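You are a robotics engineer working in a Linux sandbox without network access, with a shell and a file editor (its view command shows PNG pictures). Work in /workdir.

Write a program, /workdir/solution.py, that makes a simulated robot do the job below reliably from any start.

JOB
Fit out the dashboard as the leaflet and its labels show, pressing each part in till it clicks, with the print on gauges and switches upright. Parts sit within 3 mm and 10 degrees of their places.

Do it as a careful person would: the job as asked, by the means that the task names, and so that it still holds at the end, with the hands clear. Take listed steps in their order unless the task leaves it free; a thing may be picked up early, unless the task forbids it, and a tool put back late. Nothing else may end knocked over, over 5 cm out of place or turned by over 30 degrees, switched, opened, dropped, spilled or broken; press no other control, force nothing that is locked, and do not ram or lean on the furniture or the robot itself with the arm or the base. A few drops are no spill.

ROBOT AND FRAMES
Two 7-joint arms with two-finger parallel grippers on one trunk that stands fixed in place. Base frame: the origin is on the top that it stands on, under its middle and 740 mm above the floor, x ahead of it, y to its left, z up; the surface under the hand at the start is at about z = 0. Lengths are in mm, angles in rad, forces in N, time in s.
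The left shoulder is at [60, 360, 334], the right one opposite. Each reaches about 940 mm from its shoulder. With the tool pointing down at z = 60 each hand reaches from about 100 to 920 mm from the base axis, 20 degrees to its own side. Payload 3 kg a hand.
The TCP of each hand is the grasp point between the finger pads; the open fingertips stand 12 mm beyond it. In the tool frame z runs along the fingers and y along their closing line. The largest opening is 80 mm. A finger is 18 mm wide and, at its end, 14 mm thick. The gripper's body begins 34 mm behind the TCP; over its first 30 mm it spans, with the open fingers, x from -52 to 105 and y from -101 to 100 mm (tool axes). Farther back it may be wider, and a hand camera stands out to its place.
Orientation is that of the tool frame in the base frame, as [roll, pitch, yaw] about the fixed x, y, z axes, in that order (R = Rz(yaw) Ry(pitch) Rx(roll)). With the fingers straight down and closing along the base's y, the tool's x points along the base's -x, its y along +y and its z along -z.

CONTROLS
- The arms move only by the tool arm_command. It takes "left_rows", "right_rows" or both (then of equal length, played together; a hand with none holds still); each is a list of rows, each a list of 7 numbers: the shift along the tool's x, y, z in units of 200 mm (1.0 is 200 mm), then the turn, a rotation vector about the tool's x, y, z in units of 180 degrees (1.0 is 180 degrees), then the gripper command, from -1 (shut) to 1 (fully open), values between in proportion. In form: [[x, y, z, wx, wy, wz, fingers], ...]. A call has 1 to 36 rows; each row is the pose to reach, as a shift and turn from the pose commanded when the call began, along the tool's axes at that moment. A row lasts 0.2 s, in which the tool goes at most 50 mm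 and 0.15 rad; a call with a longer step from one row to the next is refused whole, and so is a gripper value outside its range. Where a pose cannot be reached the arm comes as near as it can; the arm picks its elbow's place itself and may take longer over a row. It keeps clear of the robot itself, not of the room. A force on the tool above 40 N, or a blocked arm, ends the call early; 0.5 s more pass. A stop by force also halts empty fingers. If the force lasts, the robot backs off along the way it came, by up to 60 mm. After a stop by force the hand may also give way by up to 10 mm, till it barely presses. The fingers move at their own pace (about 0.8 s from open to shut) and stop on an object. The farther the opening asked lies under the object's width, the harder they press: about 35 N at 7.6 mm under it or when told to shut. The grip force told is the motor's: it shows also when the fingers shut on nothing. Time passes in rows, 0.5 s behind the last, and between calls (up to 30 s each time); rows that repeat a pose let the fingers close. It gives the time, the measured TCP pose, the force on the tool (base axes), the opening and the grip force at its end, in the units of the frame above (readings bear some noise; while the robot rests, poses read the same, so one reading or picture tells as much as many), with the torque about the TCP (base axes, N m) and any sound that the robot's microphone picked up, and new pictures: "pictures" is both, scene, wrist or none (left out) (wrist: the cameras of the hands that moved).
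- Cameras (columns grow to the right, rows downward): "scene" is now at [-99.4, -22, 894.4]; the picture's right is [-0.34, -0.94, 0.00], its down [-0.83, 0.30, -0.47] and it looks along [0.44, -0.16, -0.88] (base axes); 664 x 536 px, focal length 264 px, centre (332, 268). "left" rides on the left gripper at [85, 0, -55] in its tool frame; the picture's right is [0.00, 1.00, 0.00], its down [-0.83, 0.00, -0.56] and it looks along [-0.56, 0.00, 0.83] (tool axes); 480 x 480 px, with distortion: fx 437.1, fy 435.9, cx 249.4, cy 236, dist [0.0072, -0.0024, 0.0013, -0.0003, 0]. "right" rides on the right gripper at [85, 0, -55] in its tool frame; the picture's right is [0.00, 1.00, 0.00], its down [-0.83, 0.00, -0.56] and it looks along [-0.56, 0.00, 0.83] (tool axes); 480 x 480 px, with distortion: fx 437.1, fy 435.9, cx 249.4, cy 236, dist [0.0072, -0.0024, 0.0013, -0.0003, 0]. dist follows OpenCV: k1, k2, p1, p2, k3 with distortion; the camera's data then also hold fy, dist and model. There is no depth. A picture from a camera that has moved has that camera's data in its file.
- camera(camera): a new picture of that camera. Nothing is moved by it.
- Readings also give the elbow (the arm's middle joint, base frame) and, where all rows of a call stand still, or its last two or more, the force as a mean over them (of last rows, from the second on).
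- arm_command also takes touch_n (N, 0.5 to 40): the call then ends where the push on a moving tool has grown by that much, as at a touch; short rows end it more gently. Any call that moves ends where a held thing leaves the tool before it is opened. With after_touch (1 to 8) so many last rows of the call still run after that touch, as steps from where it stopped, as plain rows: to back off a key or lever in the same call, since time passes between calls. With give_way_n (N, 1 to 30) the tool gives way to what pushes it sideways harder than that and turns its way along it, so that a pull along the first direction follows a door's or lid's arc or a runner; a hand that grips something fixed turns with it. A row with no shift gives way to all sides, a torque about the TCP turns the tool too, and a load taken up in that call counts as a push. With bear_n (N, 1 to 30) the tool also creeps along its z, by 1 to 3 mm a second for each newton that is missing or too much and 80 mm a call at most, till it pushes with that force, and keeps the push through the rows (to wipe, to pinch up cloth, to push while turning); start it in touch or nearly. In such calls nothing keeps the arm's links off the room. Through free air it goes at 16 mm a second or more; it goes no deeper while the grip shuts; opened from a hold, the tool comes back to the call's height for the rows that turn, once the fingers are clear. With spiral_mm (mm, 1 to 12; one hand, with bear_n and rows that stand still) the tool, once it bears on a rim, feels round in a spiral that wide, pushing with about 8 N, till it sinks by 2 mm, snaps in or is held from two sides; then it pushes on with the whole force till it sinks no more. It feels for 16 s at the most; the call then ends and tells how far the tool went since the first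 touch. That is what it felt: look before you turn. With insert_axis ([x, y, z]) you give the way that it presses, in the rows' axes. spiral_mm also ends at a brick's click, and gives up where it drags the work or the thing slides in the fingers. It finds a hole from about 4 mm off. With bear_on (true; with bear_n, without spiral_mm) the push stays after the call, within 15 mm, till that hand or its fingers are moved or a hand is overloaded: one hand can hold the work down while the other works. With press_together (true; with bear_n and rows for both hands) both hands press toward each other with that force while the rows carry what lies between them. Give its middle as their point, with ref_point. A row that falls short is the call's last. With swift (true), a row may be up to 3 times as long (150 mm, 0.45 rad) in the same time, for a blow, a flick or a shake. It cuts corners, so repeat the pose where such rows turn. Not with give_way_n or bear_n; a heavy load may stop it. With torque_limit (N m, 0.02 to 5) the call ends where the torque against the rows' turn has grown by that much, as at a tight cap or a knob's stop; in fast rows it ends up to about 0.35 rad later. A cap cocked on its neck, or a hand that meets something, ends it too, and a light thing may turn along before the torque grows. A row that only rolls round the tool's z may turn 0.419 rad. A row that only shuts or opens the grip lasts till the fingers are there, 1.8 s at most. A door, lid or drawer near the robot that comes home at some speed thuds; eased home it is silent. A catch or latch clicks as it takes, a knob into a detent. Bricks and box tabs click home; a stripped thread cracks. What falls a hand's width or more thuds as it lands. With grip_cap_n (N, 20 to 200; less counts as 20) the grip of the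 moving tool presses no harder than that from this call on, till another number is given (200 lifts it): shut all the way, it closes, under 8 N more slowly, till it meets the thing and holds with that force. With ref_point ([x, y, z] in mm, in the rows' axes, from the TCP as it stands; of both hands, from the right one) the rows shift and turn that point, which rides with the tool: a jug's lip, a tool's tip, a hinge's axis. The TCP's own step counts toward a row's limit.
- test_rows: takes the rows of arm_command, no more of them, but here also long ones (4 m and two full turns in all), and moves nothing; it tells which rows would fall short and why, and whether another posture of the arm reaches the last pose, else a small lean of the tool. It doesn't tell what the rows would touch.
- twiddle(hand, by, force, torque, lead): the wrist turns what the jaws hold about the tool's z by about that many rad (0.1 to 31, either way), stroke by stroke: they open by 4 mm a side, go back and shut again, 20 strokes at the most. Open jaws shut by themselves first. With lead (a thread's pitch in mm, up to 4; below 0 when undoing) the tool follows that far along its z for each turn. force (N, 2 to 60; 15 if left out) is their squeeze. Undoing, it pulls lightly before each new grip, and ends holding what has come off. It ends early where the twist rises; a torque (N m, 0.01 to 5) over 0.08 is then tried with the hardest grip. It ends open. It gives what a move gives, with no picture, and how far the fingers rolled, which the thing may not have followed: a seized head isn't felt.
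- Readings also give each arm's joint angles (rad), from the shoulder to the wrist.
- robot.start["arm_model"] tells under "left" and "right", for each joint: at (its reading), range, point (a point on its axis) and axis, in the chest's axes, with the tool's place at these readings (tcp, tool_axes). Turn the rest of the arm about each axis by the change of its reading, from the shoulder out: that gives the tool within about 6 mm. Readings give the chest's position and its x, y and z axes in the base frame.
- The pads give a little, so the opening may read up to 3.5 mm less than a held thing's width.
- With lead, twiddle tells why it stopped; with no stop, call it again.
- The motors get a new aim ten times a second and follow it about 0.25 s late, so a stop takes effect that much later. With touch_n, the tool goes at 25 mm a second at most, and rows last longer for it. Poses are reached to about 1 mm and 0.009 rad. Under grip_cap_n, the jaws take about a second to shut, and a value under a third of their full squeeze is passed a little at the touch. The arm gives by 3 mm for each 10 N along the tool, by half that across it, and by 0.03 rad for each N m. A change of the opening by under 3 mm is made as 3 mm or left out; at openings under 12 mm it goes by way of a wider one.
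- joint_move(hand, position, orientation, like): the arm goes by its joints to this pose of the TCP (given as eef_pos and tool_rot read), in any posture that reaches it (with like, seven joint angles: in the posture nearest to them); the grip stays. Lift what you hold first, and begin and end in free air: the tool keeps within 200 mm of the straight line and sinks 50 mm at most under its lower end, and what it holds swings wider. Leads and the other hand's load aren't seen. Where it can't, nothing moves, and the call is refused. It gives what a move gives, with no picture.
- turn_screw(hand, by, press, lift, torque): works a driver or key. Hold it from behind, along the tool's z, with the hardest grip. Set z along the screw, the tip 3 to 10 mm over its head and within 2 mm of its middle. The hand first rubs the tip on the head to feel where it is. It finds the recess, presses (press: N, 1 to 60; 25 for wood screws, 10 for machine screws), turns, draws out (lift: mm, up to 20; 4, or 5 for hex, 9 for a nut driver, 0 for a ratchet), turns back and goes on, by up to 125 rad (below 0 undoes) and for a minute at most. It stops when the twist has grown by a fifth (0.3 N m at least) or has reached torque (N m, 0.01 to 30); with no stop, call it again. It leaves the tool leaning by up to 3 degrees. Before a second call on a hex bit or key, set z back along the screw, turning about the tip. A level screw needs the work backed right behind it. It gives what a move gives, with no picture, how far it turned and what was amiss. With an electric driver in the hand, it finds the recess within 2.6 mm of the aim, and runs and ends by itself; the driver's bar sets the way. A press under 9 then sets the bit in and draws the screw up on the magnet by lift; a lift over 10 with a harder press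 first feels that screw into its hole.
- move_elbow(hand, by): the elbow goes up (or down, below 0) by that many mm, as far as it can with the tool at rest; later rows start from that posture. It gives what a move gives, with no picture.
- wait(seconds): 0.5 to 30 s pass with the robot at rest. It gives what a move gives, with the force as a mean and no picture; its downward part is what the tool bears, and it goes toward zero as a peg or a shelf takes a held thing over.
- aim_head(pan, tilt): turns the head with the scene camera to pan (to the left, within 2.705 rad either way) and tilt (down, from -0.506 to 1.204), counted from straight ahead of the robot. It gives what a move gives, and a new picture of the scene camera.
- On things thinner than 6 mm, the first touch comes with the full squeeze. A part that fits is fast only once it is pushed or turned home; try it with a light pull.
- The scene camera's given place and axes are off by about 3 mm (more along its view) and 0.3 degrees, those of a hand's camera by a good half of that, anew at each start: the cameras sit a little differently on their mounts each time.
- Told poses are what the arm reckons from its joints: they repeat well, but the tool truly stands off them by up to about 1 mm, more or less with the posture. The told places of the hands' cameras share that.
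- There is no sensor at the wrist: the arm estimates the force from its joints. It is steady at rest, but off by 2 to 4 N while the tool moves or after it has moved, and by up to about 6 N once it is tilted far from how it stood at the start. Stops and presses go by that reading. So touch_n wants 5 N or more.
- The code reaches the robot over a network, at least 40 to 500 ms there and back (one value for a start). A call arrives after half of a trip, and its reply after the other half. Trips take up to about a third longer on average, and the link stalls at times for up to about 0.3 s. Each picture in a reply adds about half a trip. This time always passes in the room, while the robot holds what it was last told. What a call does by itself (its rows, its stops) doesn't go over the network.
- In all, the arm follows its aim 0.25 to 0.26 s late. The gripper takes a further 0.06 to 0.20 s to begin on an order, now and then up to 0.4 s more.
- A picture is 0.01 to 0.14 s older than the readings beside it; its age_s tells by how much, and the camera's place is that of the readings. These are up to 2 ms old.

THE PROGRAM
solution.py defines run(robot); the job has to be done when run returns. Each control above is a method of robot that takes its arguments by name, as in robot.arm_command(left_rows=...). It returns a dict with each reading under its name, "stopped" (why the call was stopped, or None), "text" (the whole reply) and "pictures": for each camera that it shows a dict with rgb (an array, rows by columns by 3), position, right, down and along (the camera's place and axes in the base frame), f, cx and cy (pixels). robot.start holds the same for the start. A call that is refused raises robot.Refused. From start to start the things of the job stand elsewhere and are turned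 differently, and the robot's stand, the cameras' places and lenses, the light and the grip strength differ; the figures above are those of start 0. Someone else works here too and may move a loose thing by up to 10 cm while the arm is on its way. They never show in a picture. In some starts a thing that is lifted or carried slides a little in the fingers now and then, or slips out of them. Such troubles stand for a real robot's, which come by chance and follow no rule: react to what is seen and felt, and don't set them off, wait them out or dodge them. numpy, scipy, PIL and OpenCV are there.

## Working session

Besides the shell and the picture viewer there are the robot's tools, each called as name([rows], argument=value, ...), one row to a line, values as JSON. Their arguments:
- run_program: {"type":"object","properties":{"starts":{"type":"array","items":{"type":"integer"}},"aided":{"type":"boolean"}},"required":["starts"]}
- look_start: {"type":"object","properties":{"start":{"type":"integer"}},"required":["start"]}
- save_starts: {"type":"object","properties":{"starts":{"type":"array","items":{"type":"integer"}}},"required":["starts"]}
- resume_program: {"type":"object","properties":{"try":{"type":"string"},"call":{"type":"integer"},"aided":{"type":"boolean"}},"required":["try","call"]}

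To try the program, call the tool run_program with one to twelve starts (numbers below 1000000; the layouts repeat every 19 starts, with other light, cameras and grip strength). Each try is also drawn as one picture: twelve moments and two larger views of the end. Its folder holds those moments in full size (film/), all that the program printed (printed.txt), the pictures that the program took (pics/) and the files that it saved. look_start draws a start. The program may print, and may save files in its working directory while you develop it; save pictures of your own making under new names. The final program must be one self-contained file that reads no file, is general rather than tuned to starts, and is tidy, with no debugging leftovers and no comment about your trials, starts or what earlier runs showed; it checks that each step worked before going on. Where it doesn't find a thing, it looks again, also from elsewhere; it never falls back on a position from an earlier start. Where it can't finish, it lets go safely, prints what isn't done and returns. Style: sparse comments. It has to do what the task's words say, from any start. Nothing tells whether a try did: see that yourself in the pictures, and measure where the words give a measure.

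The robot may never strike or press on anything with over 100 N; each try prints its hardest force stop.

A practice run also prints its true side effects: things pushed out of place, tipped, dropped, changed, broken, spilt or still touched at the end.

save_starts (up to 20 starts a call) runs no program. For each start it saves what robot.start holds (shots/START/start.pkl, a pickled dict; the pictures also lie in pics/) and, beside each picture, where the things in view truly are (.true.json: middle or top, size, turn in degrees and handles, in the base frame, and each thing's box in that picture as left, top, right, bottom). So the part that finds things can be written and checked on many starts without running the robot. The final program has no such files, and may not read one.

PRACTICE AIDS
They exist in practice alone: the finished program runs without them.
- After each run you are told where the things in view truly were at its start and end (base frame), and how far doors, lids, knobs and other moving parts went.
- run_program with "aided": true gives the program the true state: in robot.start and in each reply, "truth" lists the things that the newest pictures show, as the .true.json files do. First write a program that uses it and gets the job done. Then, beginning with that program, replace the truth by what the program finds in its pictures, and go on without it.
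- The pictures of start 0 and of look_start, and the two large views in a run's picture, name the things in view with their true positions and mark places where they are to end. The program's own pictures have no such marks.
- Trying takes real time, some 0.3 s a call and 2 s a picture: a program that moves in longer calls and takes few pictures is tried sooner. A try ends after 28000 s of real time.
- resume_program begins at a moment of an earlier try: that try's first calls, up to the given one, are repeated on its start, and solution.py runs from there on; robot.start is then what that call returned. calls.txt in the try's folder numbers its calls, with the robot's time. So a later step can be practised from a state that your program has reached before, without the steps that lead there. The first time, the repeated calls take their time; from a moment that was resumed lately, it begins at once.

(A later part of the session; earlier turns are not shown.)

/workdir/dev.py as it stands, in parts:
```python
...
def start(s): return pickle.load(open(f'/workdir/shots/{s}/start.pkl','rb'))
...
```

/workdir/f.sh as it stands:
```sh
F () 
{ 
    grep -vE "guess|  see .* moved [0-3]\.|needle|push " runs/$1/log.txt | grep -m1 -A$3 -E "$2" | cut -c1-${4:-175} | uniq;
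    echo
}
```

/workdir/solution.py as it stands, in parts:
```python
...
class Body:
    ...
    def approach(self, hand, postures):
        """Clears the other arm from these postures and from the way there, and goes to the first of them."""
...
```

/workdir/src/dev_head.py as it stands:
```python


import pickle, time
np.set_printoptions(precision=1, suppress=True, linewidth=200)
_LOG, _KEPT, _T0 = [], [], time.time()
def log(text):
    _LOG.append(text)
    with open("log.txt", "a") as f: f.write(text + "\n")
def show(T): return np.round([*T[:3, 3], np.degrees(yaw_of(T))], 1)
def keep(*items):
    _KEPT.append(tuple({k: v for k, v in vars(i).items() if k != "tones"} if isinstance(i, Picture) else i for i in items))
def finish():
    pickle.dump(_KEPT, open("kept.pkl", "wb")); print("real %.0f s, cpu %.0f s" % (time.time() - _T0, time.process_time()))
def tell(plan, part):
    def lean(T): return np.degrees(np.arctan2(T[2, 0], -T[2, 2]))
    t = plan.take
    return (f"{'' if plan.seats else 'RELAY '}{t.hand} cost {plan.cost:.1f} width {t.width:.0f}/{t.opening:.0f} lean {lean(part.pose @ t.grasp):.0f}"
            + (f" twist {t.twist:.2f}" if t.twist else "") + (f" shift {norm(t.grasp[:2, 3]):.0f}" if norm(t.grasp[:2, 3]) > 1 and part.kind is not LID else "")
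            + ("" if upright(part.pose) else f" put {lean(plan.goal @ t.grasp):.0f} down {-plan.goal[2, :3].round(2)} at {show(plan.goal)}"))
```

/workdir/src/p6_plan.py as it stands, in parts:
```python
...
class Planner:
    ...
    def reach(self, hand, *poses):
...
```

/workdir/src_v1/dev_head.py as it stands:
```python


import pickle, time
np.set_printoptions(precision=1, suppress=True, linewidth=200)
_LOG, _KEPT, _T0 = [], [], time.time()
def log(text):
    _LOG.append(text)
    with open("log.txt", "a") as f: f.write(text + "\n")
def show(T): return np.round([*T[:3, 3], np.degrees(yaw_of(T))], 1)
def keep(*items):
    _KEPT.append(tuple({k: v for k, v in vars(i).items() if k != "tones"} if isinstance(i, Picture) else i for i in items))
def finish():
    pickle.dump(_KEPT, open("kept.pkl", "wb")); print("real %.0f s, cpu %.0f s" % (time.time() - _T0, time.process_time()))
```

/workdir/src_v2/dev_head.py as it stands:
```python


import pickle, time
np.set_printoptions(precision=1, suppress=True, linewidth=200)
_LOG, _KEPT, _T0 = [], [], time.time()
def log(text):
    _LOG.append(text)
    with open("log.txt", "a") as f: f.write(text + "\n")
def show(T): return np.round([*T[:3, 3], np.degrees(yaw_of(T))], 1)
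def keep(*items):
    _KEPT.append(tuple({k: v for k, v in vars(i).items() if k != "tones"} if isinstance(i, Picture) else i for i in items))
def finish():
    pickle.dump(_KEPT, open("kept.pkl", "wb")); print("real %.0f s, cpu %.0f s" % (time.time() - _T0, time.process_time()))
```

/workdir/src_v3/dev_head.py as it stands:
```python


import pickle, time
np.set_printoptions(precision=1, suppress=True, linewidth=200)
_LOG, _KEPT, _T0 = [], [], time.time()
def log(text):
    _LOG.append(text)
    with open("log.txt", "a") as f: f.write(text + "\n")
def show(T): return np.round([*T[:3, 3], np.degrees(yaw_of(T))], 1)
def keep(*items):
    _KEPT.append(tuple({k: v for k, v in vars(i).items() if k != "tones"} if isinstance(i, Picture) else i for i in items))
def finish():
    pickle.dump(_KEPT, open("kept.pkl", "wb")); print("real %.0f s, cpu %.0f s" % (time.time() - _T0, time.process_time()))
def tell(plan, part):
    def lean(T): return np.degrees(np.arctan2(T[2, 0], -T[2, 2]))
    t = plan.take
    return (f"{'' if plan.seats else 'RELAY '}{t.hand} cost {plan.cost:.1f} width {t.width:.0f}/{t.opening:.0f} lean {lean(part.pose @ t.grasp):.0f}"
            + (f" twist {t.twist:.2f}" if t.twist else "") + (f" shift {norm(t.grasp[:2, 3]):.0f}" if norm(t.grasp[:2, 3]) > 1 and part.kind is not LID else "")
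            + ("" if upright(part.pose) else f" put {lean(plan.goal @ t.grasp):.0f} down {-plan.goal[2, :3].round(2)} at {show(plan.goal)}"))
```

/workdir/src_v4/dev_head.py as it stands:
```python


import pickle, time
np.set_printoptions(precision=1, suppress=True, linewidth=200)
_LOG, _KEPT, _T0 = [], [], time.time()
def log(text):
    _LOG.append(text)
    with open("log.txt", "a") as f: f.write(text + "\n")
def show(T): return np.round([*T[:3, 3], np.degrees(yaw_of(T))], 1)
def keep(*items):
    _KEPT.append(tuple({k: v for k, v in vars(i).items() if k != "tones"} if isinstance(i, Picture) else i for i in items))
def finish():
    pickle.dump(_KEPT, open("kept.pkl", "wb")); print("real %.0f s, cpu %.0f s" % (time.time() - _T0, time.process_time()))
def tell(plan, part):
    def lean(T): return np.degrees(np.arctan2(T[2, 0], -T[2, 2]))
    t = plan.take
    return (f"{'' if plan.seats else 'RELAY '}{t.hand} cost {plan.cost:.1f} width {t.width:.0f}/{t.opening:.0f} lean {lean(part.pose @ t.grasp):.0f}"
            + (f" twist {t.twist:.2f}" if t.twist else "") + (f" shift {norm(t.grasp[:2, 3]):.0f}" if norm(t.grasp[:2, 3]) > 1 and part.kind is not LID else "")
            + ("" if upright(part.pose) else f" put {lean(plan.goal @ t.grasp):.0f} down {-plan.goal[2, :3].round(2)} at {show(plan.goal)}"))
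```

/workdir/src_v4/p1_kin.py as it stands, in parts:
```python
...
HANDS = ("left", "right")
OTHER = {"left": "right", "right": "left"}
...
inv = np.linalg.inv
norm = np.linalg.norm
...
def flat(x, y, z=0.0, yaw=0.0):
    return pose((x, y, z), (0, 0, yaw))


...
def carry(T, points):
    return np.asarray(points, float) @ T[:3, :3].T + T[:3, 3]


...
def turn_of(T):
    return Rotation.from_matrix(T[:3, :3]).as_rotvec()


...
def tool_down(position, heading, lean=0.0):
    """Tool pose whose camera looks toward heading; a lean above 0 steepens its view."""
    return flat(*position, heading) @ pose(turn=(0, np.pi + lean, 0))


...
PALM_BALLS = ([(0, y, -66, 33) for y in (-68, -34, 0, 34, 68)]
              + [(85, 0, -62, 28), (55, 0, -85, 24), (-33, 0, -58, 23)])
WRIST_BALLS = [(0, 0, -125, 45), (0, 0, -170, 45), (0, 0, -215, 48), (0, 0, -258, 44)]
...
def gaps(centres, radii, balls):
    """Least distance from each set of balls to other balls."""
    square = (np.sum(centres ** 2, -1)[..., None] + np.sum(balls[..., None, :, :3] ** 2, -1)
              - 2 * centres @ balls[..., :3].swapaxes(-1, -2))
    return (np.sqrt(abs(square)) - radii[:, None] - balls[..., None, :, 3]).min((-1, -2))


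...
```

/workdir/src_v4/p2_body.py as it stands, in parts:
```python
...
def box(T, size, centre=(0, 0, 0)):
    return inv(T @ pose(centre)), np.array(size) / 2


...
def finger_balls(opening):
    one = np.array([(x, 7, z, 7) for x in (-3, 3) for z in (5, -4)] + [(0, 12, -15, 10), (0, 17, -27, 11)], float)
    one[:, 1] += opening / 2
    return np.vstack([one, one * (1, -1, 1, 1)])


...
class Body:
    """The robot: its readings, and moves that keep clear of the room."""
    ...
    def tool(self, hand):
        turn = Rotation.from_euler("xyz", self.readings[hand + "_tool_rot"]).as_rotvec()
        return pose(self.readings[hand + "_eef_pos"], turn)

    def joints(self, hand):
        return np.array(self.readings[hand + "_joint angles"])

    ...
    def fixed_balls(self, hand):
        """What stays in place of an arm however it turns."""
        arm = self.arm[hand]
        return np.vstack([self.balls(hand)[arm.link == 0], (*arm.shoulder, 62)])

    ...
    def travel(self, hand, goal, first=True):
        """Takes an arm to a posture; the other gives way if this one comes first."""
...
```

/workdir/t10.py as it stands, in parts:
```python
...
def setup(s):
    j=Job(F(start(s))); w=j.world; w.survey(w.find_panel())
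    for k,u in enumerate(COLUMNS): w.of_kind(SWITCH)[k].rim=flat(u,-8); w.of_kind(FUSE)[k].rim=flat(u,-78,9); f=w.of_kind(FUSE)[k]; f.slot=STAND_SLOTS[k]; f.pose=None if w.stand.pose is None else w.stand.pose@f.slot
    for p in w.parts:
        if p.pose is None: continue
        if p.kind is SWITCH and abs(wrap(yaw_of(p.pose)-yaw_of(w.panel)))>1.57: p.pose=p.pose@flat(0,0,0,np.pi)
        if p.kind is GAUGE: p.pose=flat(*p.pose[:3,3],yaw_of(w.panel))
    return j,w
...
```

```bash
cd /workdir; . f.sh; F 032_start85 "^PUMP" 44 170; grep -h -B6 -A1 "passed its limit" runs/032_start7[015]/log.txt | grep -v guess| cut -c1-170
```

```text
PUMP switch: t 358 call 204 right cost 15.3 width 22/38 lean 56 shift 6
    refused right [0.33, -0.63, 0.38, 2.48, 0.25, 1.46, 0.33] [-0.56, -0.73, 1.58, 2.92, 0.84, 1.63, -0.41]
    refused right [0.34, -0.63, 0.38, 2.48, 0.25, 1.46, 0.33] [-0.56, -0.73, 1.58, 2.92, 0.84, 1.63, -0.41]
    refused right [0.42, -0.37, 0.45, 2.78, 0.32, 1.38, 0.2] [-0.56, -0.73, 1.58, 2.92, 0.84, 1.63, -0.41]
    refused right [-0.03, -0.38, 0.9, 2.94, 0.63, 1.3, -0.13] [-0.56, -0.73, 1.58, 2.92, 0.84, 1.63, -0.41]
    refused right [0.18, -0.75, 1.1, 2.96, 0.69, 1.33, -0.08] [-0.56, -0.73, 1.58, 2.92, 0.84, 1.63, -0.41]
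    refused right [-0.11, -0.48, 1.16, 2.96, 0.6, 1.34, -0.1] [-0.56, -0.73, 1.58, 2.92, 0.84, 1.63, -0.41]
TROUBLE the right arm does not get there (call 224)
PUMP switch: t 388 call 224 RELAY right cost 20.0 width 22/29 lean 64
    refused right [-0.18, -0.41, 1.15, 2.97, 0.58, 1.36, -0.11] [0.57, 0.02, 0.17, 2.93, 0.32, 1.3, 0.07]
    refused right [-0.25, -0.27, 1.13, 2.93, 0.55, 1.4, -0.12] [0.57, 0.02, 0.17, 2.93, 0.32, 1.3, 0.07]
    refused right [-0.31, -0.17, 1.14, 2.92, 0.49, 1.38, -0.08] [0.57, 0.02, 0.17, 2.93, 0.32, 1.3, 0.07]
    refused right [-0.34, -0.12, 1.14, 2.92, 0.46, 1.36, -0.05] [0.57, 0.02, 0.17, 2.93, 0.32, 1.3, 0.07]
    refused right [-0.36, -0.08, 1.14, 2.92, 0.43, 1.36, -0.03] [0.57, 0.02, 0.17, 2.93, 0.32, 1.3, 0.07]
    refused right [-0.36, -0.07, 1.14, 2.92, 0.42, 1.35, -0.02] [0.57, 0.02, 0.17, 2.93, 0.32, 1.3, 0.07]
TROUBLE the right arm does not get there (call 246)
PUMP switch: t 410 call 246 RELAY left cost 22.7 width 22/29 lean 64
    unlike right [0.38, 0.0, -0.37, 0.0, -0.02, 0.01, 0.02]
    refused left [0.35, 0.59, 0.77, 2.25, 0.32, 0.79, 0.8] [0.3, 1.04, 1.06, 2.05, 0.48, 0.6, 1.06]
    refused left [0.35, 0.59, 0.76, 2.25, 0.32, 0.8, 0.8] [0.3, 1.04, 1.06, 2.05, 0.48, 0.6, 1.06]
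    refused left [0.39, 0.79, 0.87, 2.12, 0.54, 0.72, 0.88] [0.3, 1.04, 1.06, 2.05, 0.48, 0.6, 1.06]
    refused left [0.4, 0.86, 0.91, 2.06, 0.63, 0.69, 0.91] [0.3, 1.04, 1.06, 2.05, 0.48, 0.6, 1.06]
    refused left [0.41, 0.88, 0.92, 2.05, 0.65, 0.69, 0.91] [0.3, 1.04, 1.06, 2.05, 0.48, 0.6, 1.06]
TROUBLE the left arm does not get there (call 274)
PUMP switch: t 442 call 274 RELAY left cost 23.2 width 22/33 lean 64 shift 6
    refused left [0.41, 0.88, 0.92, 2.05, 0.65, 0.69, 0.91] [0.3, 1.01, 1.04, 2.04, 0.52, 0.62, 1.03]
TROUBLE the left arm does not get there (call 304)
PUMP switch: t 470 call 304 RELAY left cost 22.9 width 22/38 lean 56 shift 6
    refused left [0.41, 0.88, 0.92, 2.05, 0.65, 0.69, 0.91] [0.34, 0.93, 1.02, 2.07, 0.43, 0.56, 1.15]
TROUBLE the left arm does not get there (call 334)
PUMP switch: t 497 call 334 RELAY right cost 21.4 width 22/33 lean 64 shift 6
    refused right [-0.4, 0.15, 0.13, 2.34, 0.21, 1.14, 0.24] [0.64, 0.03, 0.09, 2.91, 0.32, 1.31, 0.07]
    refused right [-0.09, 0.08, 0.42, 2.68, 0.26, 1.23, 0.16] [0.64, 0.03, 0.09, 2.91, 0.32, 1.31, 0.07]

  see stop button merit 1.34 at [ 811.2 -480.3   -1.3  -45.1] moved 5.3
  see outlet cap merit 1.38 at [ 762.5 -510.1    1.4  -45.1] moved 0.5
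  grip 29.4 of 30.4 off [-0.   0.7 -0.8] 
  hand 0.80 [-0.4  0.3 -0.1] [-0.1 -0.4  0. ] slid 0.80 [-0.4  0.3 -0.1] [-0.1 -0.6  0. ] width 29.4
  hole 0.78 [ 0.5 -0.1  0.2] aim [ 0.  -0.4  2.7] in 1.5 of 21.5 clicks 0
  spiral 23.3 off [-0.6  0.1] clicks 0
    ! arm_command stopped in row 3 (right hand): the force on the tool passed its limit at 40 N (the readings are from after the stop); the commanded pose is now the meas
  press stop button 20 {}: top [ 0.5 -0.4  0.1] clicks True
--
  press power outlet 20 {}: top [ 0.1 -0.9  0.7] clicks True
stop button: t 709 call 364 right cost 3.6 width 30/46 lean -0
  see stop button merit 1.26 at [ 828.3 -522.1   -1.8  -45.1] moved 3.2
  grip 29.6 of 30.4 off [-0.2  0.1 -0.5] 
  hand 0.68 [ 0.2  0.2 -0.9] [ 0.1 -0.4  0. ] slid 0.73 [ 0.6  0.2 -1.3] [ 0.1 -0.8 -0. ] width 29.6
  hole 0.54 [0.4 0.2 0.2] aim [ 0.1 -0.1  3.7] in 1.2 of 21.5 clicks 0
    ! arm_command stopped in row 3 (right hand): the force on the tool passed its limit at 40 N (the readings are from after the stop); the commanded pose is now the meas
  spiral 22.1 off [-1.  -0.6] clicks 0
--
  see NAV switch merit 1.18 at [ 294.3 -164.2   -0.9  -44.5] moved 0.8
  grip 57.1 of 58.0 off [-0.  -0.4  0.4] 
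  hand 0.81 [0.1 0.7 0.2] [ 0.  -0.4 -0. ] slid 0.81 [0.1 0.7 0.2] [ 0.1 -0.5 -0. ] width 57.1
  needle 0.4
  hole 0.72 [0.3 0.4 0.4] aim [0.6 0.1 3.5] in 10.5 of 25.5 clicks 0
  press VOLTS gauge 20 {}: top [ 0.6 -1.4  1.4] clicks False
    ! arm_command stopped in row 2 (left hand): the force on the tool passed its limit at 40 N (the readings are from after the stop); the commanded pose is now the measu
  press VOLTS gauge 30 {}: top [ 0.3 -1.   0.5] clicks True
```

```bash
cd /workdir; . f.sh; F 032_start88 "^NAV" 60 170
```

```text
NAV switch: t 158 call 81 left cost 1.3 width 42/58 lean -0
  grip 41.0 of 42.0 off [-0.2 -0.1 -0.6] 
    ! arm_command stopped in row 3 (left hand): the held thing left the tool; the commanded pose is now the measured one
SLIP NAV switch at [ 564.2  390.7   77.1 -141.6] call 89
  see NAV switch merit 1.28 at [ 626.3  323.3   33.8 -131.8] down [-0.1 -0.1  1. ] 
NAV switch: t 178 call 93 RELAY left cost 24.8 width 47/63 lean -0 put -0 down [-0.1 -0.1  1. ] at [633.1 285.9  34.4 138.2]
  grip 46.1 of 47.0 off [-0.1  0.4  0.5] 
  hand 0.67 [-0.1  0.5  0. ] [ 0.   0.2 -0.2] slid 0.67 [-0.3  0.5  0.2] [-0.   0.9 -0.5] width 46.1
  see NAV switch merit 1.20 at [633.3 286.   33.9 137.4] down [ 0.  -0.1  1. ] 
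NAV switch: t 238 call 113 RELAY left cost 18.5 width 24/40 lean -24 shift 15 put 64 down [ 0.  -1.  -0.1] at [646.3 298.4  20.4 -46.6]
  grip 24.2 of 24.4 off [-0.1  0.2 -0.1] 
  hand 0.65 [-0.7 -0.2 -0.6] [ 0.1 -1.4  0.1] slid 0.75 [-1.1 -0.1 -0.8] [ 0.1 -4.6 -0. ] width 24.2
  see NAV switch merit 1.21 at [648.7 299.6  16.7 -47.1] down [-0.  -1.  -0.3] 
NAV switch: t 290 call 131 RELAY left cost 4.8 width 24/40 lean -24 put 48 down [-0.  -0.1 -1. ] at [ 633.7  285.2    0.  -134.5]
  grip 24.5 of 24.4 off [-0.5 -0.1 -0.5] 
    ! arm_command stopped in row 3 (left hand): the held thing left the tool; the commanded pose is now the measured one
SLIP NAV switch at [647.9 301.4  95.1 -45.4] call 140
  see NAV switch merit 1.31 at [643.6 296.   16.6 -45.3] down [-0.  -1.  -0.2] 
NAV switch: t 329 call 144 RELAY left cost 4.9 width 24/40 lean -12 put 48 down [-0.  -0.3 -1. ] at [ 636.5  282.5    3.8 -134.7]
  grip 24.5 of 24.4 off [ 0.2 -0.1 -0.3] 
  hand 0.87 [-1.6 -0.1  0.1] [-0.1 -0.9 -0. ] slid 1.00 [ 0.7 -0.  -2.4] [-0.2 -6.3 -0.2] width 24.5
  see NAV switch merit 1.29 at [ 633.9  286.7   -0.3 -134.7] 
NAV switch: t 375 call 160 left cost 1.2 width 42/58 lean -0
  grip 40.8 of 42.0 off [-0.8  0.1  0.7] 
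    ! joint_move heard: thud
    ! joint_move stopped (left hand): the held thing left the tool; the commanded pose is now the measured one
SLIP NAV switch at [ 519.2  372.5  140.1 -131.2] call 170
  see NAV switch merit 1.35 at [461.4 541.3  17.5 162.4] down [-0.   1.  -0.2] 
NAV switch: t 411 call 174 RELAY left cost 16.6 width 24/45 lean -0 twist 0.38 put -0 down [-0.   1.  -0.2] at [435.1 483.8  17.2 -17.5]
  LOST NAV switch at [461.4 541.3  17.5 162.4]
  LOST HORN switch at [ 428.3  547.     0.  -126.4]
  see NAV switch merit 0.99 at [460.6 541.4  14.9 163.2] down [-0.   1.  -0.2] 
  grip 24.5 of 24.4 off [ 0.5 -0.   0.1] 
  hand 0.19 [-0.9  0.9 -0.7] [-0.1 -0.1  0.2] slid 0.75 [-1.   2.8 -1.5] [-0.5  2.9 -1. ] width 24.5 SLID
  LOST BILGE switch at [ 495.5  461.4    0.  -138.8]
  see NAV switch merit 1.18 at [435.2 481.3  16.  -24.4] down [-0.   1.  -0.2] 
  see BILGE switch merit 1.31 at [ 572.2  426.9   -0.6 -139. ] 
  see HORN switch merit 1.40 at [ 391.6  621.8   -0.7 -124.1] 
NAV switch: t 473 call 190 RELAY left cost 3.1 width 24/40 lean 48 put -24 down [-0.   0.1 -1. ] at [436.  484.9   0.6 134. ]
  grip 24.5 of 24.4 off [-0.2  0.3  0.9] 
    unlike left [-0.21, 0.2, 0.1, -0.26, 0.07, 0.36, 3.19]
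    ! joint_move stopped (left hand): the held thing left the tool; the commanded pose is now the measured one
SLIP NAV switch at [430.  482.   91.7 -35.1] call 199
  see NAV switch merit 1.21 at [463.7 545.3  33.6 147.9] down [ 0.1 -0.1  1. ] 
NAV switch: t 512 call 203 RELAY left cost 16.5 width 24/40 lean -24 shift 7 put 56 down [ 0. -1.  0.] at [448.6 496.   23.4 -48. ]
  see NAV switch merit 1.13 at [467.9 550.3  34.  -31.6] down [ 0.  -0.1  1. ] moved 6.5
NAV switch: t 530 call 205 RELAY left cost 17.3 width 47/63 lean 48 put -24 down [-0.9 -0.   0.3] at [ 448.4  495.    20.5 -135. ]
NAV switch: t 566 call 208 RELAY left cost 22.9 width 24/40 lean 48 shift 15 put -33 down [ 0. -1.  0.] at [448.2 496.5  23.5 -46.2]
  see NAV switch merit 1.40 at [465.2 544.8  33.1 149. ] down [-0.1 -0.1  1. ] moved 5.9
NAV switch: t 575 call 210 RELAY left cost 19.4 width 24/40 lean -24 shift 15 put 64 down [-0.  -1.  -0.1] at [447.2 497.4  20.8 -42. ]
  see NAV switch merit 1.13 at [467.3 548.8  32.6 -31.5] down [ 0.  -0.1  1. ] moved 4.5
NAV switch: t 584 call 212 RELAY left cost 17.3 width 47/63 lean 48 put -24 down [-0.9 -0.   0.3] at [ 448.2  495.2   20.7 -135.1]
NAV switch: t 620 call 215 RELAY left cost 23.0 width 24/40 lean 48 shift 15 put -33 down [ 0. -1.  0.] at [448.3 496.4  23.6 -46.5]
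  grip 24.2 of 24.4 off [-0.5  0.3  0.2] 
  hand 0.79 [-0.  -0.5  0.4] [ 0.1  0.  -0.1] slid 0.97 [-0.5 -0.6  1.5] [-0.   2.3 -0. ] width 24.2 SLID
GIVE UP NAV switch
ANCHOR switch: t 659 call 229 left cost 2.3 width 42/58 lean -0
  grip 41.0 of 42.0 off [ 0.2 -0.3  1.2] 
  hand 0.74 [-0.1  0.3 -0.5] [-0.   0.6  0. ] slid 0.72 [-0.1  0.3 -0.5] [0.  0.9 0. ] width 41.0
  hole 0.85 [0.9 0.6 0.2] aim [-0.7  0.6  3.4] in 1.5 of 22.0 clicks 0
  spiral 22.6 off [ 0.7 -0.3] clicks 1
```

```bash
cd /workdir; grep -c SLIP runs/032*/log.txt | tr '\n' ' '; cat px.py probe.py; grep -vE "guess|  see .* moved [0-3]\.|needle|push |refused" runs/032_start85/log.txt | grep -A40 "t 497 call 334" | grep -E "PUMP|TROUBLE" | cut -c1-120 | head -20; sed -n 200,208p runs/032_start85/calls.txt
```

```text
runs/032_start68/log.txt:0 runs/032_start70/log.txt:0 runs/032_start71/log.txt:0 runs/032_start72/log.txt:0 runs/032_start73/log.txt:0 runs/032_start74/log.txt:0 runs/032_start75/log.txt:1 runs/032_start77/log.txt:0 runs/032_start78/log.txt:0 runs/032_start85/log.txt:0 runs/032_start88/log.txt:5 def st(b,h,tag):
    r=b.readings; print(tag,r[h+'_eef_pos'],'F',r[h+'_contact_force'],'M',r[h+'_moment'],'o',r[h+'_opening'],'clicks',b.clicks,(r.get('stopped') or '')[30:110])
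import sys,glob
src=''.join(open(f).read() for f in sorted(glob.glob('/workdir/src/p*.py')))+open('/workdir/src/dev_head.py').read()
open('/workdir/solution.py','w').write(src+'\n'+sys.stdin.read())
PUMP switch: t 497 call 334 RELAY right cost 21.4 width 22/33 lean 64 shift 6
TROUBLE the right arm does not get there (call 353)
PUMP switch: t 527 call 353 RELAY right cost 23.6 width 22/43 lean 64 twist 0.38
TROUBLE the right arm does not get there (call 389)
PUMP switch: t 559 call 389 RELAY right cost 24.7 width 42/63 lean 64 twist -0.38
TROUBLE the right arm does not get there (call 420)
PUMP switch: t 587 call 420 RELAY left cost 24.3 width 42/63 lean -33 twist -0.75
PUMP switch: t 596 call 424 RELAY left cost 26.0 width 22/38 lean 56 shift 14
TROUBLE the left arm does not get there (call 449)
PUMP switch: t 628 call 449 RELAY right cost 25.1 width 42/63 lean 56 twist -0.38
TROUBLE the right arm does not get there (call 465)
PUMP switch: t 651 call 465 RELAY right cost 24.6 width 22/38 lean 64 shift 14
TROUBLE the right arm does not get there (call 483)
PUMP switch: t 669 call 483 RELAY left cost 26.8 width 22/38 lean 56 twist 0.38
TROUBLE the left arm does not get there (call 512)
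GIVE UP PUMP switch
TROUBLE the fuses cannot be told apart (call 514)
200 345.1 s arm_command
201 354.3 s joint_move
202 356.8 s joint_move
203 358.3 s joint_move
204 358.4 s camera
205 365.8 s joint_move
206 368.6 s joint_move
207 370.1 s joint_move
208 371.5 s arm_command
```

```bash
cd /workdir; cat > pr1.py <<'E'
def body_of(robot, layout=9):
    robot.start = {**pickle.load(open(f'/workdir/shots/{layout}/start.pkl','rb')), **robot.start}
    return Body(robot)
def ask(b, hand, T):
    c = inv(b.tool(hand)) @ T
    return b.robot.test_rows(**{hand + "_rows": [[*(c[:3,3]/200).tolist(), *(turn_of(c)/np.pi).tolist(), 0.0]]})["text"]
E
(cat pr1.py; cat <<'E'
def run(robot):
    b = body_of(robot)
    print(b.joints('left'), b.joints('right'), b.tool('left')[:3,3], b.tool('right')[:3,3])
    x,y,yaw=102.5,-247.2,-68.3
    for hand,a,lean,up in (('right',90,56,78),('right',135,64,0),('right',0,0,0),('left',315,-33,0),('left',135,64,0),('left',135,0,0),('right',135,36,0)):
        l=np.radians(lean); z=28+12*np.cos(l)+8*abs(np.sin(l))
        print(hand,a,lean,up,ask(b,hand,tool_down((x,y,z+up),np.radians(yaw+a),l))[:700])
E
) | python probe.py
```

```text
(no output)
```

resume_program(try="032_start85", call=203)

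```text
start 85: the program ran to its end; ended at 359 s after 7 calls; force stops 0; side effects: none; picture: runs/033_start85/film.png
truly, at the start (base frame, mm): fuel gauge middle [115.0, 10.0, 20.0], turned -37.0 degrees; volt gauge middle [349.0, -86.0, 20.0], turned -45.0 degrees; trim gauge middle [304.0, 61.0, 20.0], turned -21.0 degrees; rocker switch middle [279.0, -133.0, 18.0], turned -81.0 degrees; rocker switch middle [196.0, -204.0, 18.0], turned -79.0 degrees; rocker switch middle [218.0, -88.0, 18.0], turned -45.0 degrees; rocker switch middle [165.0, -127.0, 18.0], turned -45.0 degrees; rocker switch middle [255.0, -10.0, 18.0], turned -32.0 degrees; rocker switch middle [102.0, -247.0, 18.0], turned -68.0 degrees; fuse cover middle [684.0, -578.0, 13.0], turned -74.0 degrees; power outlet middle [617.0, -428.0, 22.0], turned -62.0 degrees; outlet cap middle [763.0, -465.0, 9.0], turned -22.0 degrees; stop button middle [761.0, -374.0, 22.0], turned -44.0 degrees; panel leaflet middle [619.0, -68.0, 133.0], turned -28.0 degrees; fuse stand middle [532.0, -632.0, 8.0], turned -24.0 degrees
truly, at the end (base frame, mm): trim gauge middle [528.0, -286.0, 36.0], turned -46.0 degrees; rocker switch middle [469.0, -332.0, 42.0], turned -45.0 degrees; rocker switch middle [102.0, -247.0, 18.0], turned -68.0 degrees; fuse cover middle [684.0, -578.0, 13.0], turned -74.0 degrees; power outlet middle [617.0, -428.0, 22.0], turned -62.0 degrees; outlet cap middle [763.0, -465.0, 9.0], turned -22.0 degrees; stop button middle [761.0, -374.0, 22.0], turned -44.0 degrees
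[ 1.4  0.2  0.1  2.  -0.   1.2 -0.1] [ 1.2 -0.5 -0.8  2.  -0.3  1.3  1.1] [ 134.6 -186.6  263.2] [ 539.6 -256.7  489.1]
right 90 56 78 right hand would fall short: row 1 (row 1: the arm would meet the robot's body; short by 48.0 mm and 0.122 rad; no clear posture reaches the last pose from here)
right 135 64 0 right hand would fall short: row 1 (row 1: the arm would meet the other arm; short by 189.0 mm and 0.628 rad; no clear posture reaches the last pose from here)
right 0 0 0 right hand would fall short: row 1 (row 1: the arm would meet the other arm; short by 300.0 mm and 0.314 rad; no clear posture reaches the last pose from here)
left 315 -33 0 left hand would fall short: row 1 (row 1: the arm would meet the robot's body; short by 39.0 mm and 0.14 rad; no clear posture reaches the last pose from here; it does with the tool turned by [-0.227, -0.07, 0.105] rad about the base axes)
left 135 64 0 every row is in reach
left 135 0 0 left hand would fall short: row 1 (row 1: the arm would meet the other arm; short by 155.0 mm and 1.815 rad; no clear posture reaches the last pose from here)
right 135 36 0 right hand would fall short: row 1 (row 1: the arm would meet the robot's body; short by 216.0 mm and 0.646 rad; no clear posture reaches the last pose from here)
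```

```bash
cd /workdir; (cat pr1.py; cat <<'E'
def run(robot):
    b = body_of(robot)
    x,y,yaw=102.5,-247.2,-68.3
    out=[]
    b.low=[box(flat(0,0),(4000,4000,130))]
    for hand in HANDS:
        other=OTHER[hand]; s=1 if other=='left' else -1
        way=b.reach(other,[tool_down((200,s*620,330),s*1.2)])
        b.travel(other,way[1][0])
        way=b.reach(hand,[tool_down((260,-200,260),1.0,0.5)])
        b.travel(hand,way[1][0])
        for lean in (-33,-24,36,48,56,64,72):
            l=np.radians(lean); z=28+12*np.cos(l)+8*abs(np.sin(l)); row=''
            for a in (range(75,181,15) if lean>0 else range(270,361,15)):
                row+=' %3d:'%a
                for up in (0,40,78):
                    T=tool_down((x,y,z+up),np.radians(yaw+a),l); t=ask(b,hand,T); out.append((hand,lean,a,up,T,t,b.joints(OTHER[hand])))
                    row+='+' if 'every row' in t else '.' if 'no clear posture' in t else 'o'
            print(hand,lean,row)
    pickle.dump(out,open('oracle.pkl','wb'))
E
) | python probe.py
```

```text
(no output)
```

resume_program(try="032_start85", call=203)

```text
start 85: the program crashed; ended at 358 s after 0 calls; force stops 0; side effects: none; picture: runs/034_start85/film.png
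truly, at the start (base frame, mm): fuel gauge middle [115.0, 10.0, 20.0], turned -37.0 degrees; volt gauge middle [349.0, -86.0, 20.0], turned -45.0 degrees; trim gauge middle [304.0, 61.0, 20.0], turned -21.0 degrees; rocker switch middle [279.0, -133.0, 18.0], turned -81.0 degrees; rocker switch middle [196.0, -204.0, 18.0], turned -79.0 degrees; rocker switch middle [218.0, -88.0, 18.0], turned -45.0 degrees; rocker switch middle [165.0, -127.0, 18.0], turned -45.0 degrees; rocker switch middle [255.0, -10.0, 18.0], turned -32.0 degrees; rocker switch middle [102.0, -247.0, 18.0], turned -68.0 degrees; fuse cover middle [684.0, -578.0, 13.0], turned -74.0 degrees; power outlet middle [617.0, -428.0, 22.0], turned -62.0 degrees; outlet cap middle [763.0, -465.0, 9.0], turned -22.0 degrees; stop button middle [761.0, -374.0, 22.0], turned -44.0 degrees; panel leaflet middle [619.0, -68.0, 133.0], turned -28.0 degrees; fuse stand middle [532.0, -632.0, 8.0], turned -24.0 degrees
truly, at the end (base frame, mm): trim gauge middle [528.0, -286.0, 36.0], turned -46.0 degrees; rocker switch middle [469.0, -332.0, 42.0], turned -45.0 degrees; rocker switch middle [102.0, -247.0, 18.0], turned -68.0 degrees; fuse cover middle [684.0, -578.0, 13.0], turned -74.0 degrees; power outlet middle [617.0, -428.0, 22.0], turned -62.0 degrees; outlet cap middle [763.0, -465.0, 9.0], turned -22.0 degrees; stop button middle [761.0, -374.0, 22.0], turned -44.0 degrees
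Traceback (most recent call last):
  File "solution.py", line 1776, in run
    b.travel(other,way[1][0])
    ~~~~~~~~^^^^^^^^^^^^^^^^^
  File "solution.py", line 414, in travel
    all(self.swing(hand, q, first) for q in self.route(hand, goal))
                                            ~~~~~~~~~~^^^^^^^^^^^^
  File "solution.py", line 349, in route
    raise Trouble(f"no room for the {hand} arm")
<run_path>.Trouble: no room for the right arm
```

```bash
cd /workdir; python - <<'E'
s=open('solution.py').read()
s=s.replace("""        way=b.reach(other,[tool_down((200,s*620,330),s*1.2)])
        b.travel(other,way[1][0])
""","""        way=b.reach(other,[tool_down((350,s*600,330),0)])
        b.approach(other,way[1])
""").replace("        b.travel(hand,way[1][0])\n        for lean","        b.approach(hand,way[1]); print(b.joints('left'),b.joints('right'))\n        for lean")
s=s.replace("b.low=[box(flat(0,0),(4000,4000,130))]","b.low=[box(flat(0,0),(4000,4000,130))]; P=flat(428,-278,0,-0.785); b.walls=[box(P,(4000,200,4000),(0,570,0))]; b.tall=[box(flat(619,-68,0,-0.49),(440,240,560))]").replace("(350,s*600,330),0)","(330,-600,330) if s<0 else (200,150,350),0)")
open('solution.py','w').write(s)
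E
```

```text
(no output)
```

resume_program(try="032_start85", call=203)

```text
start 85: the program ran to its end; ended at 415 s after 329 calls; force stops 0; side effects: none; picture: runs/035_start85/film.png
truly, at the start (base frame, mm): fuel gauge middle [115.0, 10.0, 20.0], turned -37.0 degrees; volt gauge middle [349.0, -86.0, 20.0], turned -45.0 degrees; trim gauge middle [304.0, 61.0, 20.0], turned -21.0 degrees; rocker switch middle [279.0, -133.0, 18.0], turned -81.0 degrees; rocker switch middle [196.0, -204.0, 18.0], turned -79.0 degrees; rocker switch middle [218.0, -88.0, 18.0], turned -45.0 degrees; rocker switch middle [165.0, -127.0, 18.0], turned -45.0 degrees; rocker switch middle [255.0, -10.0, 18.0], turned -32.0 degrees; rocker switch middle [102.0, -247.0, 18.0], turned -68.0 degrees; fuse cover middle [684.0, -578.0, 13.0], turned -74.0 degrees; power outlet middle [617.0, -428.0, 22.0], turned -62.0 degrees; outlet cap middle [763.0, -465.0, 9.0], turned -22.0 degrees; stop button middle [761.0, -374.0, 22.0], turned -44.0 degrees; panel leaflet middle [619.0, -68.0, 133.0], turned -28.0 degrees; fuse stand middle [532.0, -632.0, 8.0], turned -24.0 degrees
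truly, at the end (base frame, mm): fuel gauge middle [425.0, -183.0, 36.0], turned -43.0 degrees; volt gauge middle [477.0, -235.0, 36.0], turned -45.0 degrees; rocker switch middle [359.0, -221.0, 42.0], turned -45.0 degrees; rocker switch middle [386.0, -249.0, 42.0], turned -45.0 degrees; rocker switch middle [414.0, -276.0, 42.0], turned -45.0 degrees; rocker switch middle [102.0, -247.0, 18.0], turned -68.0 degrees; fuse cover middle [684.0, -578.0, 13.0], turned -74.0 degrees; power outlet middle [617.0, -428.0, 22.0], turned -62.0 degrees; outlet cap middle [763.0, -465.0, 9.0], turned -22.0 degrees; bedding compound tin middle [233.0, 431.0, 60.0], turned -33.0 degrees; panel leaflet middle [619.0, -68.0, 133.0], turned -28.0 degrees
[ 1.2  0.1 -0.   2.2  0.7  0.7  1.6] [-0.7 -0.6 -0.   2.6 -0.   1.1 -0.7]
left -33  270:... 285:... 300:... 315:..o 330:..o 345:... 360:...
left -24  270:... 285:... 300:... 315:..o 330:..o 345:... 360:...
left 36   75:...  90:... 105:... 120:... 135:.+o 150:.+o 165:... 180:...
left 48   75:...  90:... 105:... 120:... 135:.+o 150:.+. 165:... 180:...
left 56   75:...  90:... 105:... 120:... 135:+++ 150:+++ 165:... 180:...
left 64   75:...  90:... 105:... 120:... 135:+++ 150:+++ 165:... 180:...
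left 72   75:...  90:... 105:... 120:... 135:+++ 150:+++ 165:... 180:...
[ 1.  -1.  -0.   2.8 -0.   1.3  1. ] [ 0.7 -0.5  0.   2.7 -0.1  1.4 -0.2]
right -33  270:... 285:... 300:... 315:... 330:... 345:... 360:...
right -24  270:... 285:... 300:... 315:... 330:... 345:... 360:...
right 36   75:...  90:... 105:... 120:... 135:.++ 150:.++ 165:... 180:...
right 48   75:...  90:... 105:... 120:... 135:.++ 150:.++ 165:... 180:...
right 56   75:...  90:... 105:... 120:... 135:+++ 150:.++ 165:... 180:...
right 64   75:...  90:... 105:... 120:... 135:+++ 150:+++ 165:... 180:...
right 72   75:...  90:... 105:... 120:... 135:+++ 150:+++ 165:... 180:...
```

```bash
cd /workdir; cat > t29.py <<'E'
from t10 import *
j,w=setup(9); b=j.body
O=pickle.load(open('runs/035_start85/oracle.pkl','rb'))
feet=b.fixed_balls('right'); print(feet)
for hand,lean,a,up,T,t,q in O:
    if a not in (105,120,135,150,165,300,315,330,345) or lean in (72,48) or hand=='right' and (lean<0 or a not in (135,150)): continue
    P=np.array(PALM_BALLS,float); c=carry(T,P[:,:3]); g=norm(c[:,None]-feet[:,:3],axis=2)-P[:,3:]-feet[:,3]
    k=np.unravel_index(g.argmin(),g.shape)
    W=np.array(WRIST_BALLS,float); gw=gaps(carry(T,W[:,:3]),W[:,3],feet)
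    F=finger_balls(40); gf=gaps(carry(T,F[:,:3]),F[:,3],feet)
    print(hand[0],lean,a,up,'+' if 'every row' in t else '.' if 'no clear posture' in t else 'o','palm %.0f'%g.min(),P[k[0],:2],k[1],'wr %.0f fing %.0f'%(gw,gf), end=' | ' if up<78 else '\n')
E
python t29.py | sed 's/\.\]/]/g; s/\. / /g' | cut -c1-200
```

```text
[[  60.1 -360.1   20    80 ]
 [  60.1 -360.1   80    72 ]
 [  60.1 -360.1  140    60 ]
 [  60.1 -360.1  200    60 ]
 [ -19.9 -360.1   50    75 ]
 [  60.1 -360.1  333.9   62 ]]
l -33 300 0  palm 33 [-33   0] 1 wr 81 fing 25 | l -33 300 40  palm 42 [-33   0] 2 wr 82 fing 31 | l -33 300 78  palm 42 [-33   0] 3 wr 83 fing 37
l -33 315 0  palm 33 [-33   0] 1 wr 83 fing 32 | l -33 315 40  palm 42 [-33   0] 2 wr 84 fing 38 | l -33 315 78 o palm 42 [-33   0] 3 wr 85 fing 44
l -33 330 0  palm 33 [-33   0] 1 wr 82 fing 27 | l -33 330 40  palm 42 [-33   0] 2 wr 83 fing 34 | l -33 330 78 o palm 42 [-33   0] 3 wr 84 fing 40
l -33 345 0  palm 32 [-33   0] 1 wr 79 fing 21 | l -33 345 40  palm 41 [-33   0] 2 wr 79 fing 27 | l -33 345 78  palm 42 [-33   0] 3 wr 81 fing 33
l -24 300 0  palm 23 [-33   0] 1 wr 66 fing 25 | l -24 300 40  palm 32 [-33   0] 2 wr 65 fing 32 | l -24 300 78  palm 32 [-33   0] 3 wr 68 fing 38
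l -24 315 0  palm 23 [-33   0] 1 wr 67 fing 32 | l -24 315 40  palm 31 [-33   0] 2 wr 66 fing 39 | l -24 315 78 o palm 32 [-33   0] 3 wr 70 fing 44
l -24 330 0  palm 23 [-33   0] 1 wr 66 fing 28 | l -24 330 40  palm 32 [-33   0] 2 wr 66 fing 34 | l -24 330 78 o palm 32 [-33   0] 3 wr 69 fing 40
l -24 345 0  palm 23 [-33   0] 1 wr 63 fing 21 | l -24 345 40  palm 32 [-33   0] 2 wr 62 fing 27 | l -24 345 78  palm 33 [-33   0] 3 wr 66 fing 33
l 36 105 0  palm 7 [85  0] 2 wr 80 fing 18 | l 36 105 40  palm 9 [85  0] 3 wr 82 fing 24 | l 36 105 78  palm 9 [85  0] 3 wr 83 fing 31
l 36 120 0  palm 2 [85  0] 2 wr 85 fing 25 | l 36 120 40  palm 4 [85  0] 3 wr 88 fing 31 | l 36 120 78  palm 5 [85  0] 3 wr 88 fing 37
l 36 135 0  palm 0 [85  0] 2 wr 87 fing 32 | l 36 135 40 + palm 2 [85  0] 3 wr 90 fing 38 | l 36 135 78 o palm 3 [85  0] 3 wr 90 fing 44
l 36 150 0  palm 1 [85  0] 2 wr 86 fing 27 | l 36 150 40 + palm 3 [85  0] 3 wr 89 fing 33 | l 36 150 78 o palm 4 [85  0] 3 wr 89 fing 40
l 36 165 0  palm 5 [85  0] 2 wr 82 fing 21 | l 36 165 40  palm 7 [85  0] 3 wr 85 fing 27 | l 36 165 78  palm 7 [85  0] 3 wr 85 fing 33
l 56 105 0  palm 36 [85  0] 2 wr 100 fing 18 | l 56 105 40  palm 37 [85  0] 3 wr 110 fing 24 | l 56 105 78  palm 38 [85  0] 3 wr 110 fing 31
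l 56 120 0  palm 36 [85  0] 2 wr 107 fing 24 | l 56 120 40  palm 37 [85  0] 3 wr 116 fing 30 | l 56 120 78  palm 39 [85  0] 3 wr 117 fing 37
l 56 135 0 + palm 37 [85  0] 2 wr 109 fing 31 | l 56 135 40 + palm 37 [85  0] 3 wr 118 fing 38 | l 56 135 78 + palm 39 [85  0] 3 wr 119 fing 44
l 56 150 0 + palm 37 [85  0] 2 wr 108 fing 27 | l 56 150 40 + palm 37 [85  0] 3 wr 117 fing 33 | l 56 150 78 + palm 39 [85  0] 3 wr 118 fing 40
l 56 165 0  palm 36 [85  0] 2 wr 103 fing 20 | l 56 165 40  palm 37 [85  0] 3 wr 112 fing 26 | l 56 165 78  palm 38 [85  0] 3 wr 113 fing 33
l 64 105 0  palm 49 [85  0] 2 wr 107 fing 18 | l 64 105 40  palm 49 [85  0] 3 wr 113 fing 24 | l 64 105 78  palm 50 [85  0] 3 wr 120 fing 31
l 64 120 0  palm 50 [85  0] 2 wr 114 fing 24 | l 64 120 40  palm 51 [85  0] 3 wr 120 fing 31 | l 64 120 78  palm 52 [85  0] 3 wr 127 fing 37
l 64 135 0 + palm 51 [85  0] 2 wr 116 fing 31 | l 64 135 40 + palm 52 [85  0] 3 wr 122 fing 38 | l 64 135 78 + palm 53 [85  0] 3 wr 129 fing 44
l 64 150 0 + palm 51 [85  0] 2 wr 115 fing 27 | l 64 150 40 + palm 52 [85  0] 3 wr 121 fing 33 | l 64 150 78 + palm 52 [85  0] 3 wr 128 fing 40
l 64 165 0  palm 49 [85  0] 2 wr 110 fing 20 | l 64 165 40  palm 50 [85  0] 3 wr 116 fing 26 | l 64 165 78  palm 51 [85  0] 3 wr 123 fing 33
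r 36 135 0  palm 0 [85  0] 2 wr 87 fing 32 | r 36 135 40 + palm 2 [85  0] 3 wr 90 fing 38 | r 36 135 78 + palm 3 [85  0] 3 wr 90 fing 44
r 36 150 0  palm 1 [85  0] 2 wr 86 fing 27 | r 36 150 40 + palm 3 [85  0] 3 wr 89 fing 33 | r 36 150 78 + palm 4 [85  0] 3 wr 89 fing 40
r 56 135 0 + palm 37 [85  0] 2 wr 109 fing 31 | r 56 135 40 + palm 37 [85  0] 3 wr 118 fing 38 | r 56 135 78 + palm 39 [85  0] 3 wr 119 fing 44
r 56 150 0  palm 37 [85  0] 2 wr 108 fing 27 | r 56 150 40 + palm 37 [85  0] 3 wr 117 fing 33 | r 56 150 78 + palm 39 [85  0] 3 wr 118 fing 40
r 64 135 0 + palm 51 [85  0] 2 wr 116 fing 31 | r 64 135 40 + palm 52 [85  0] 3 wr 122 fing 38 | r 64 135 78 + palm 53 [85  0] 3 wr 129 fing 44
r 64 150 0 + palm 51 [85  0] 2 wr 115 fing 27 | r 64 150 40 + palm 52 [85  0] 3 wr 121 fing 33 | r 64 150 78 + palm 52 [85  0] 3 wr 128 fing 40
```

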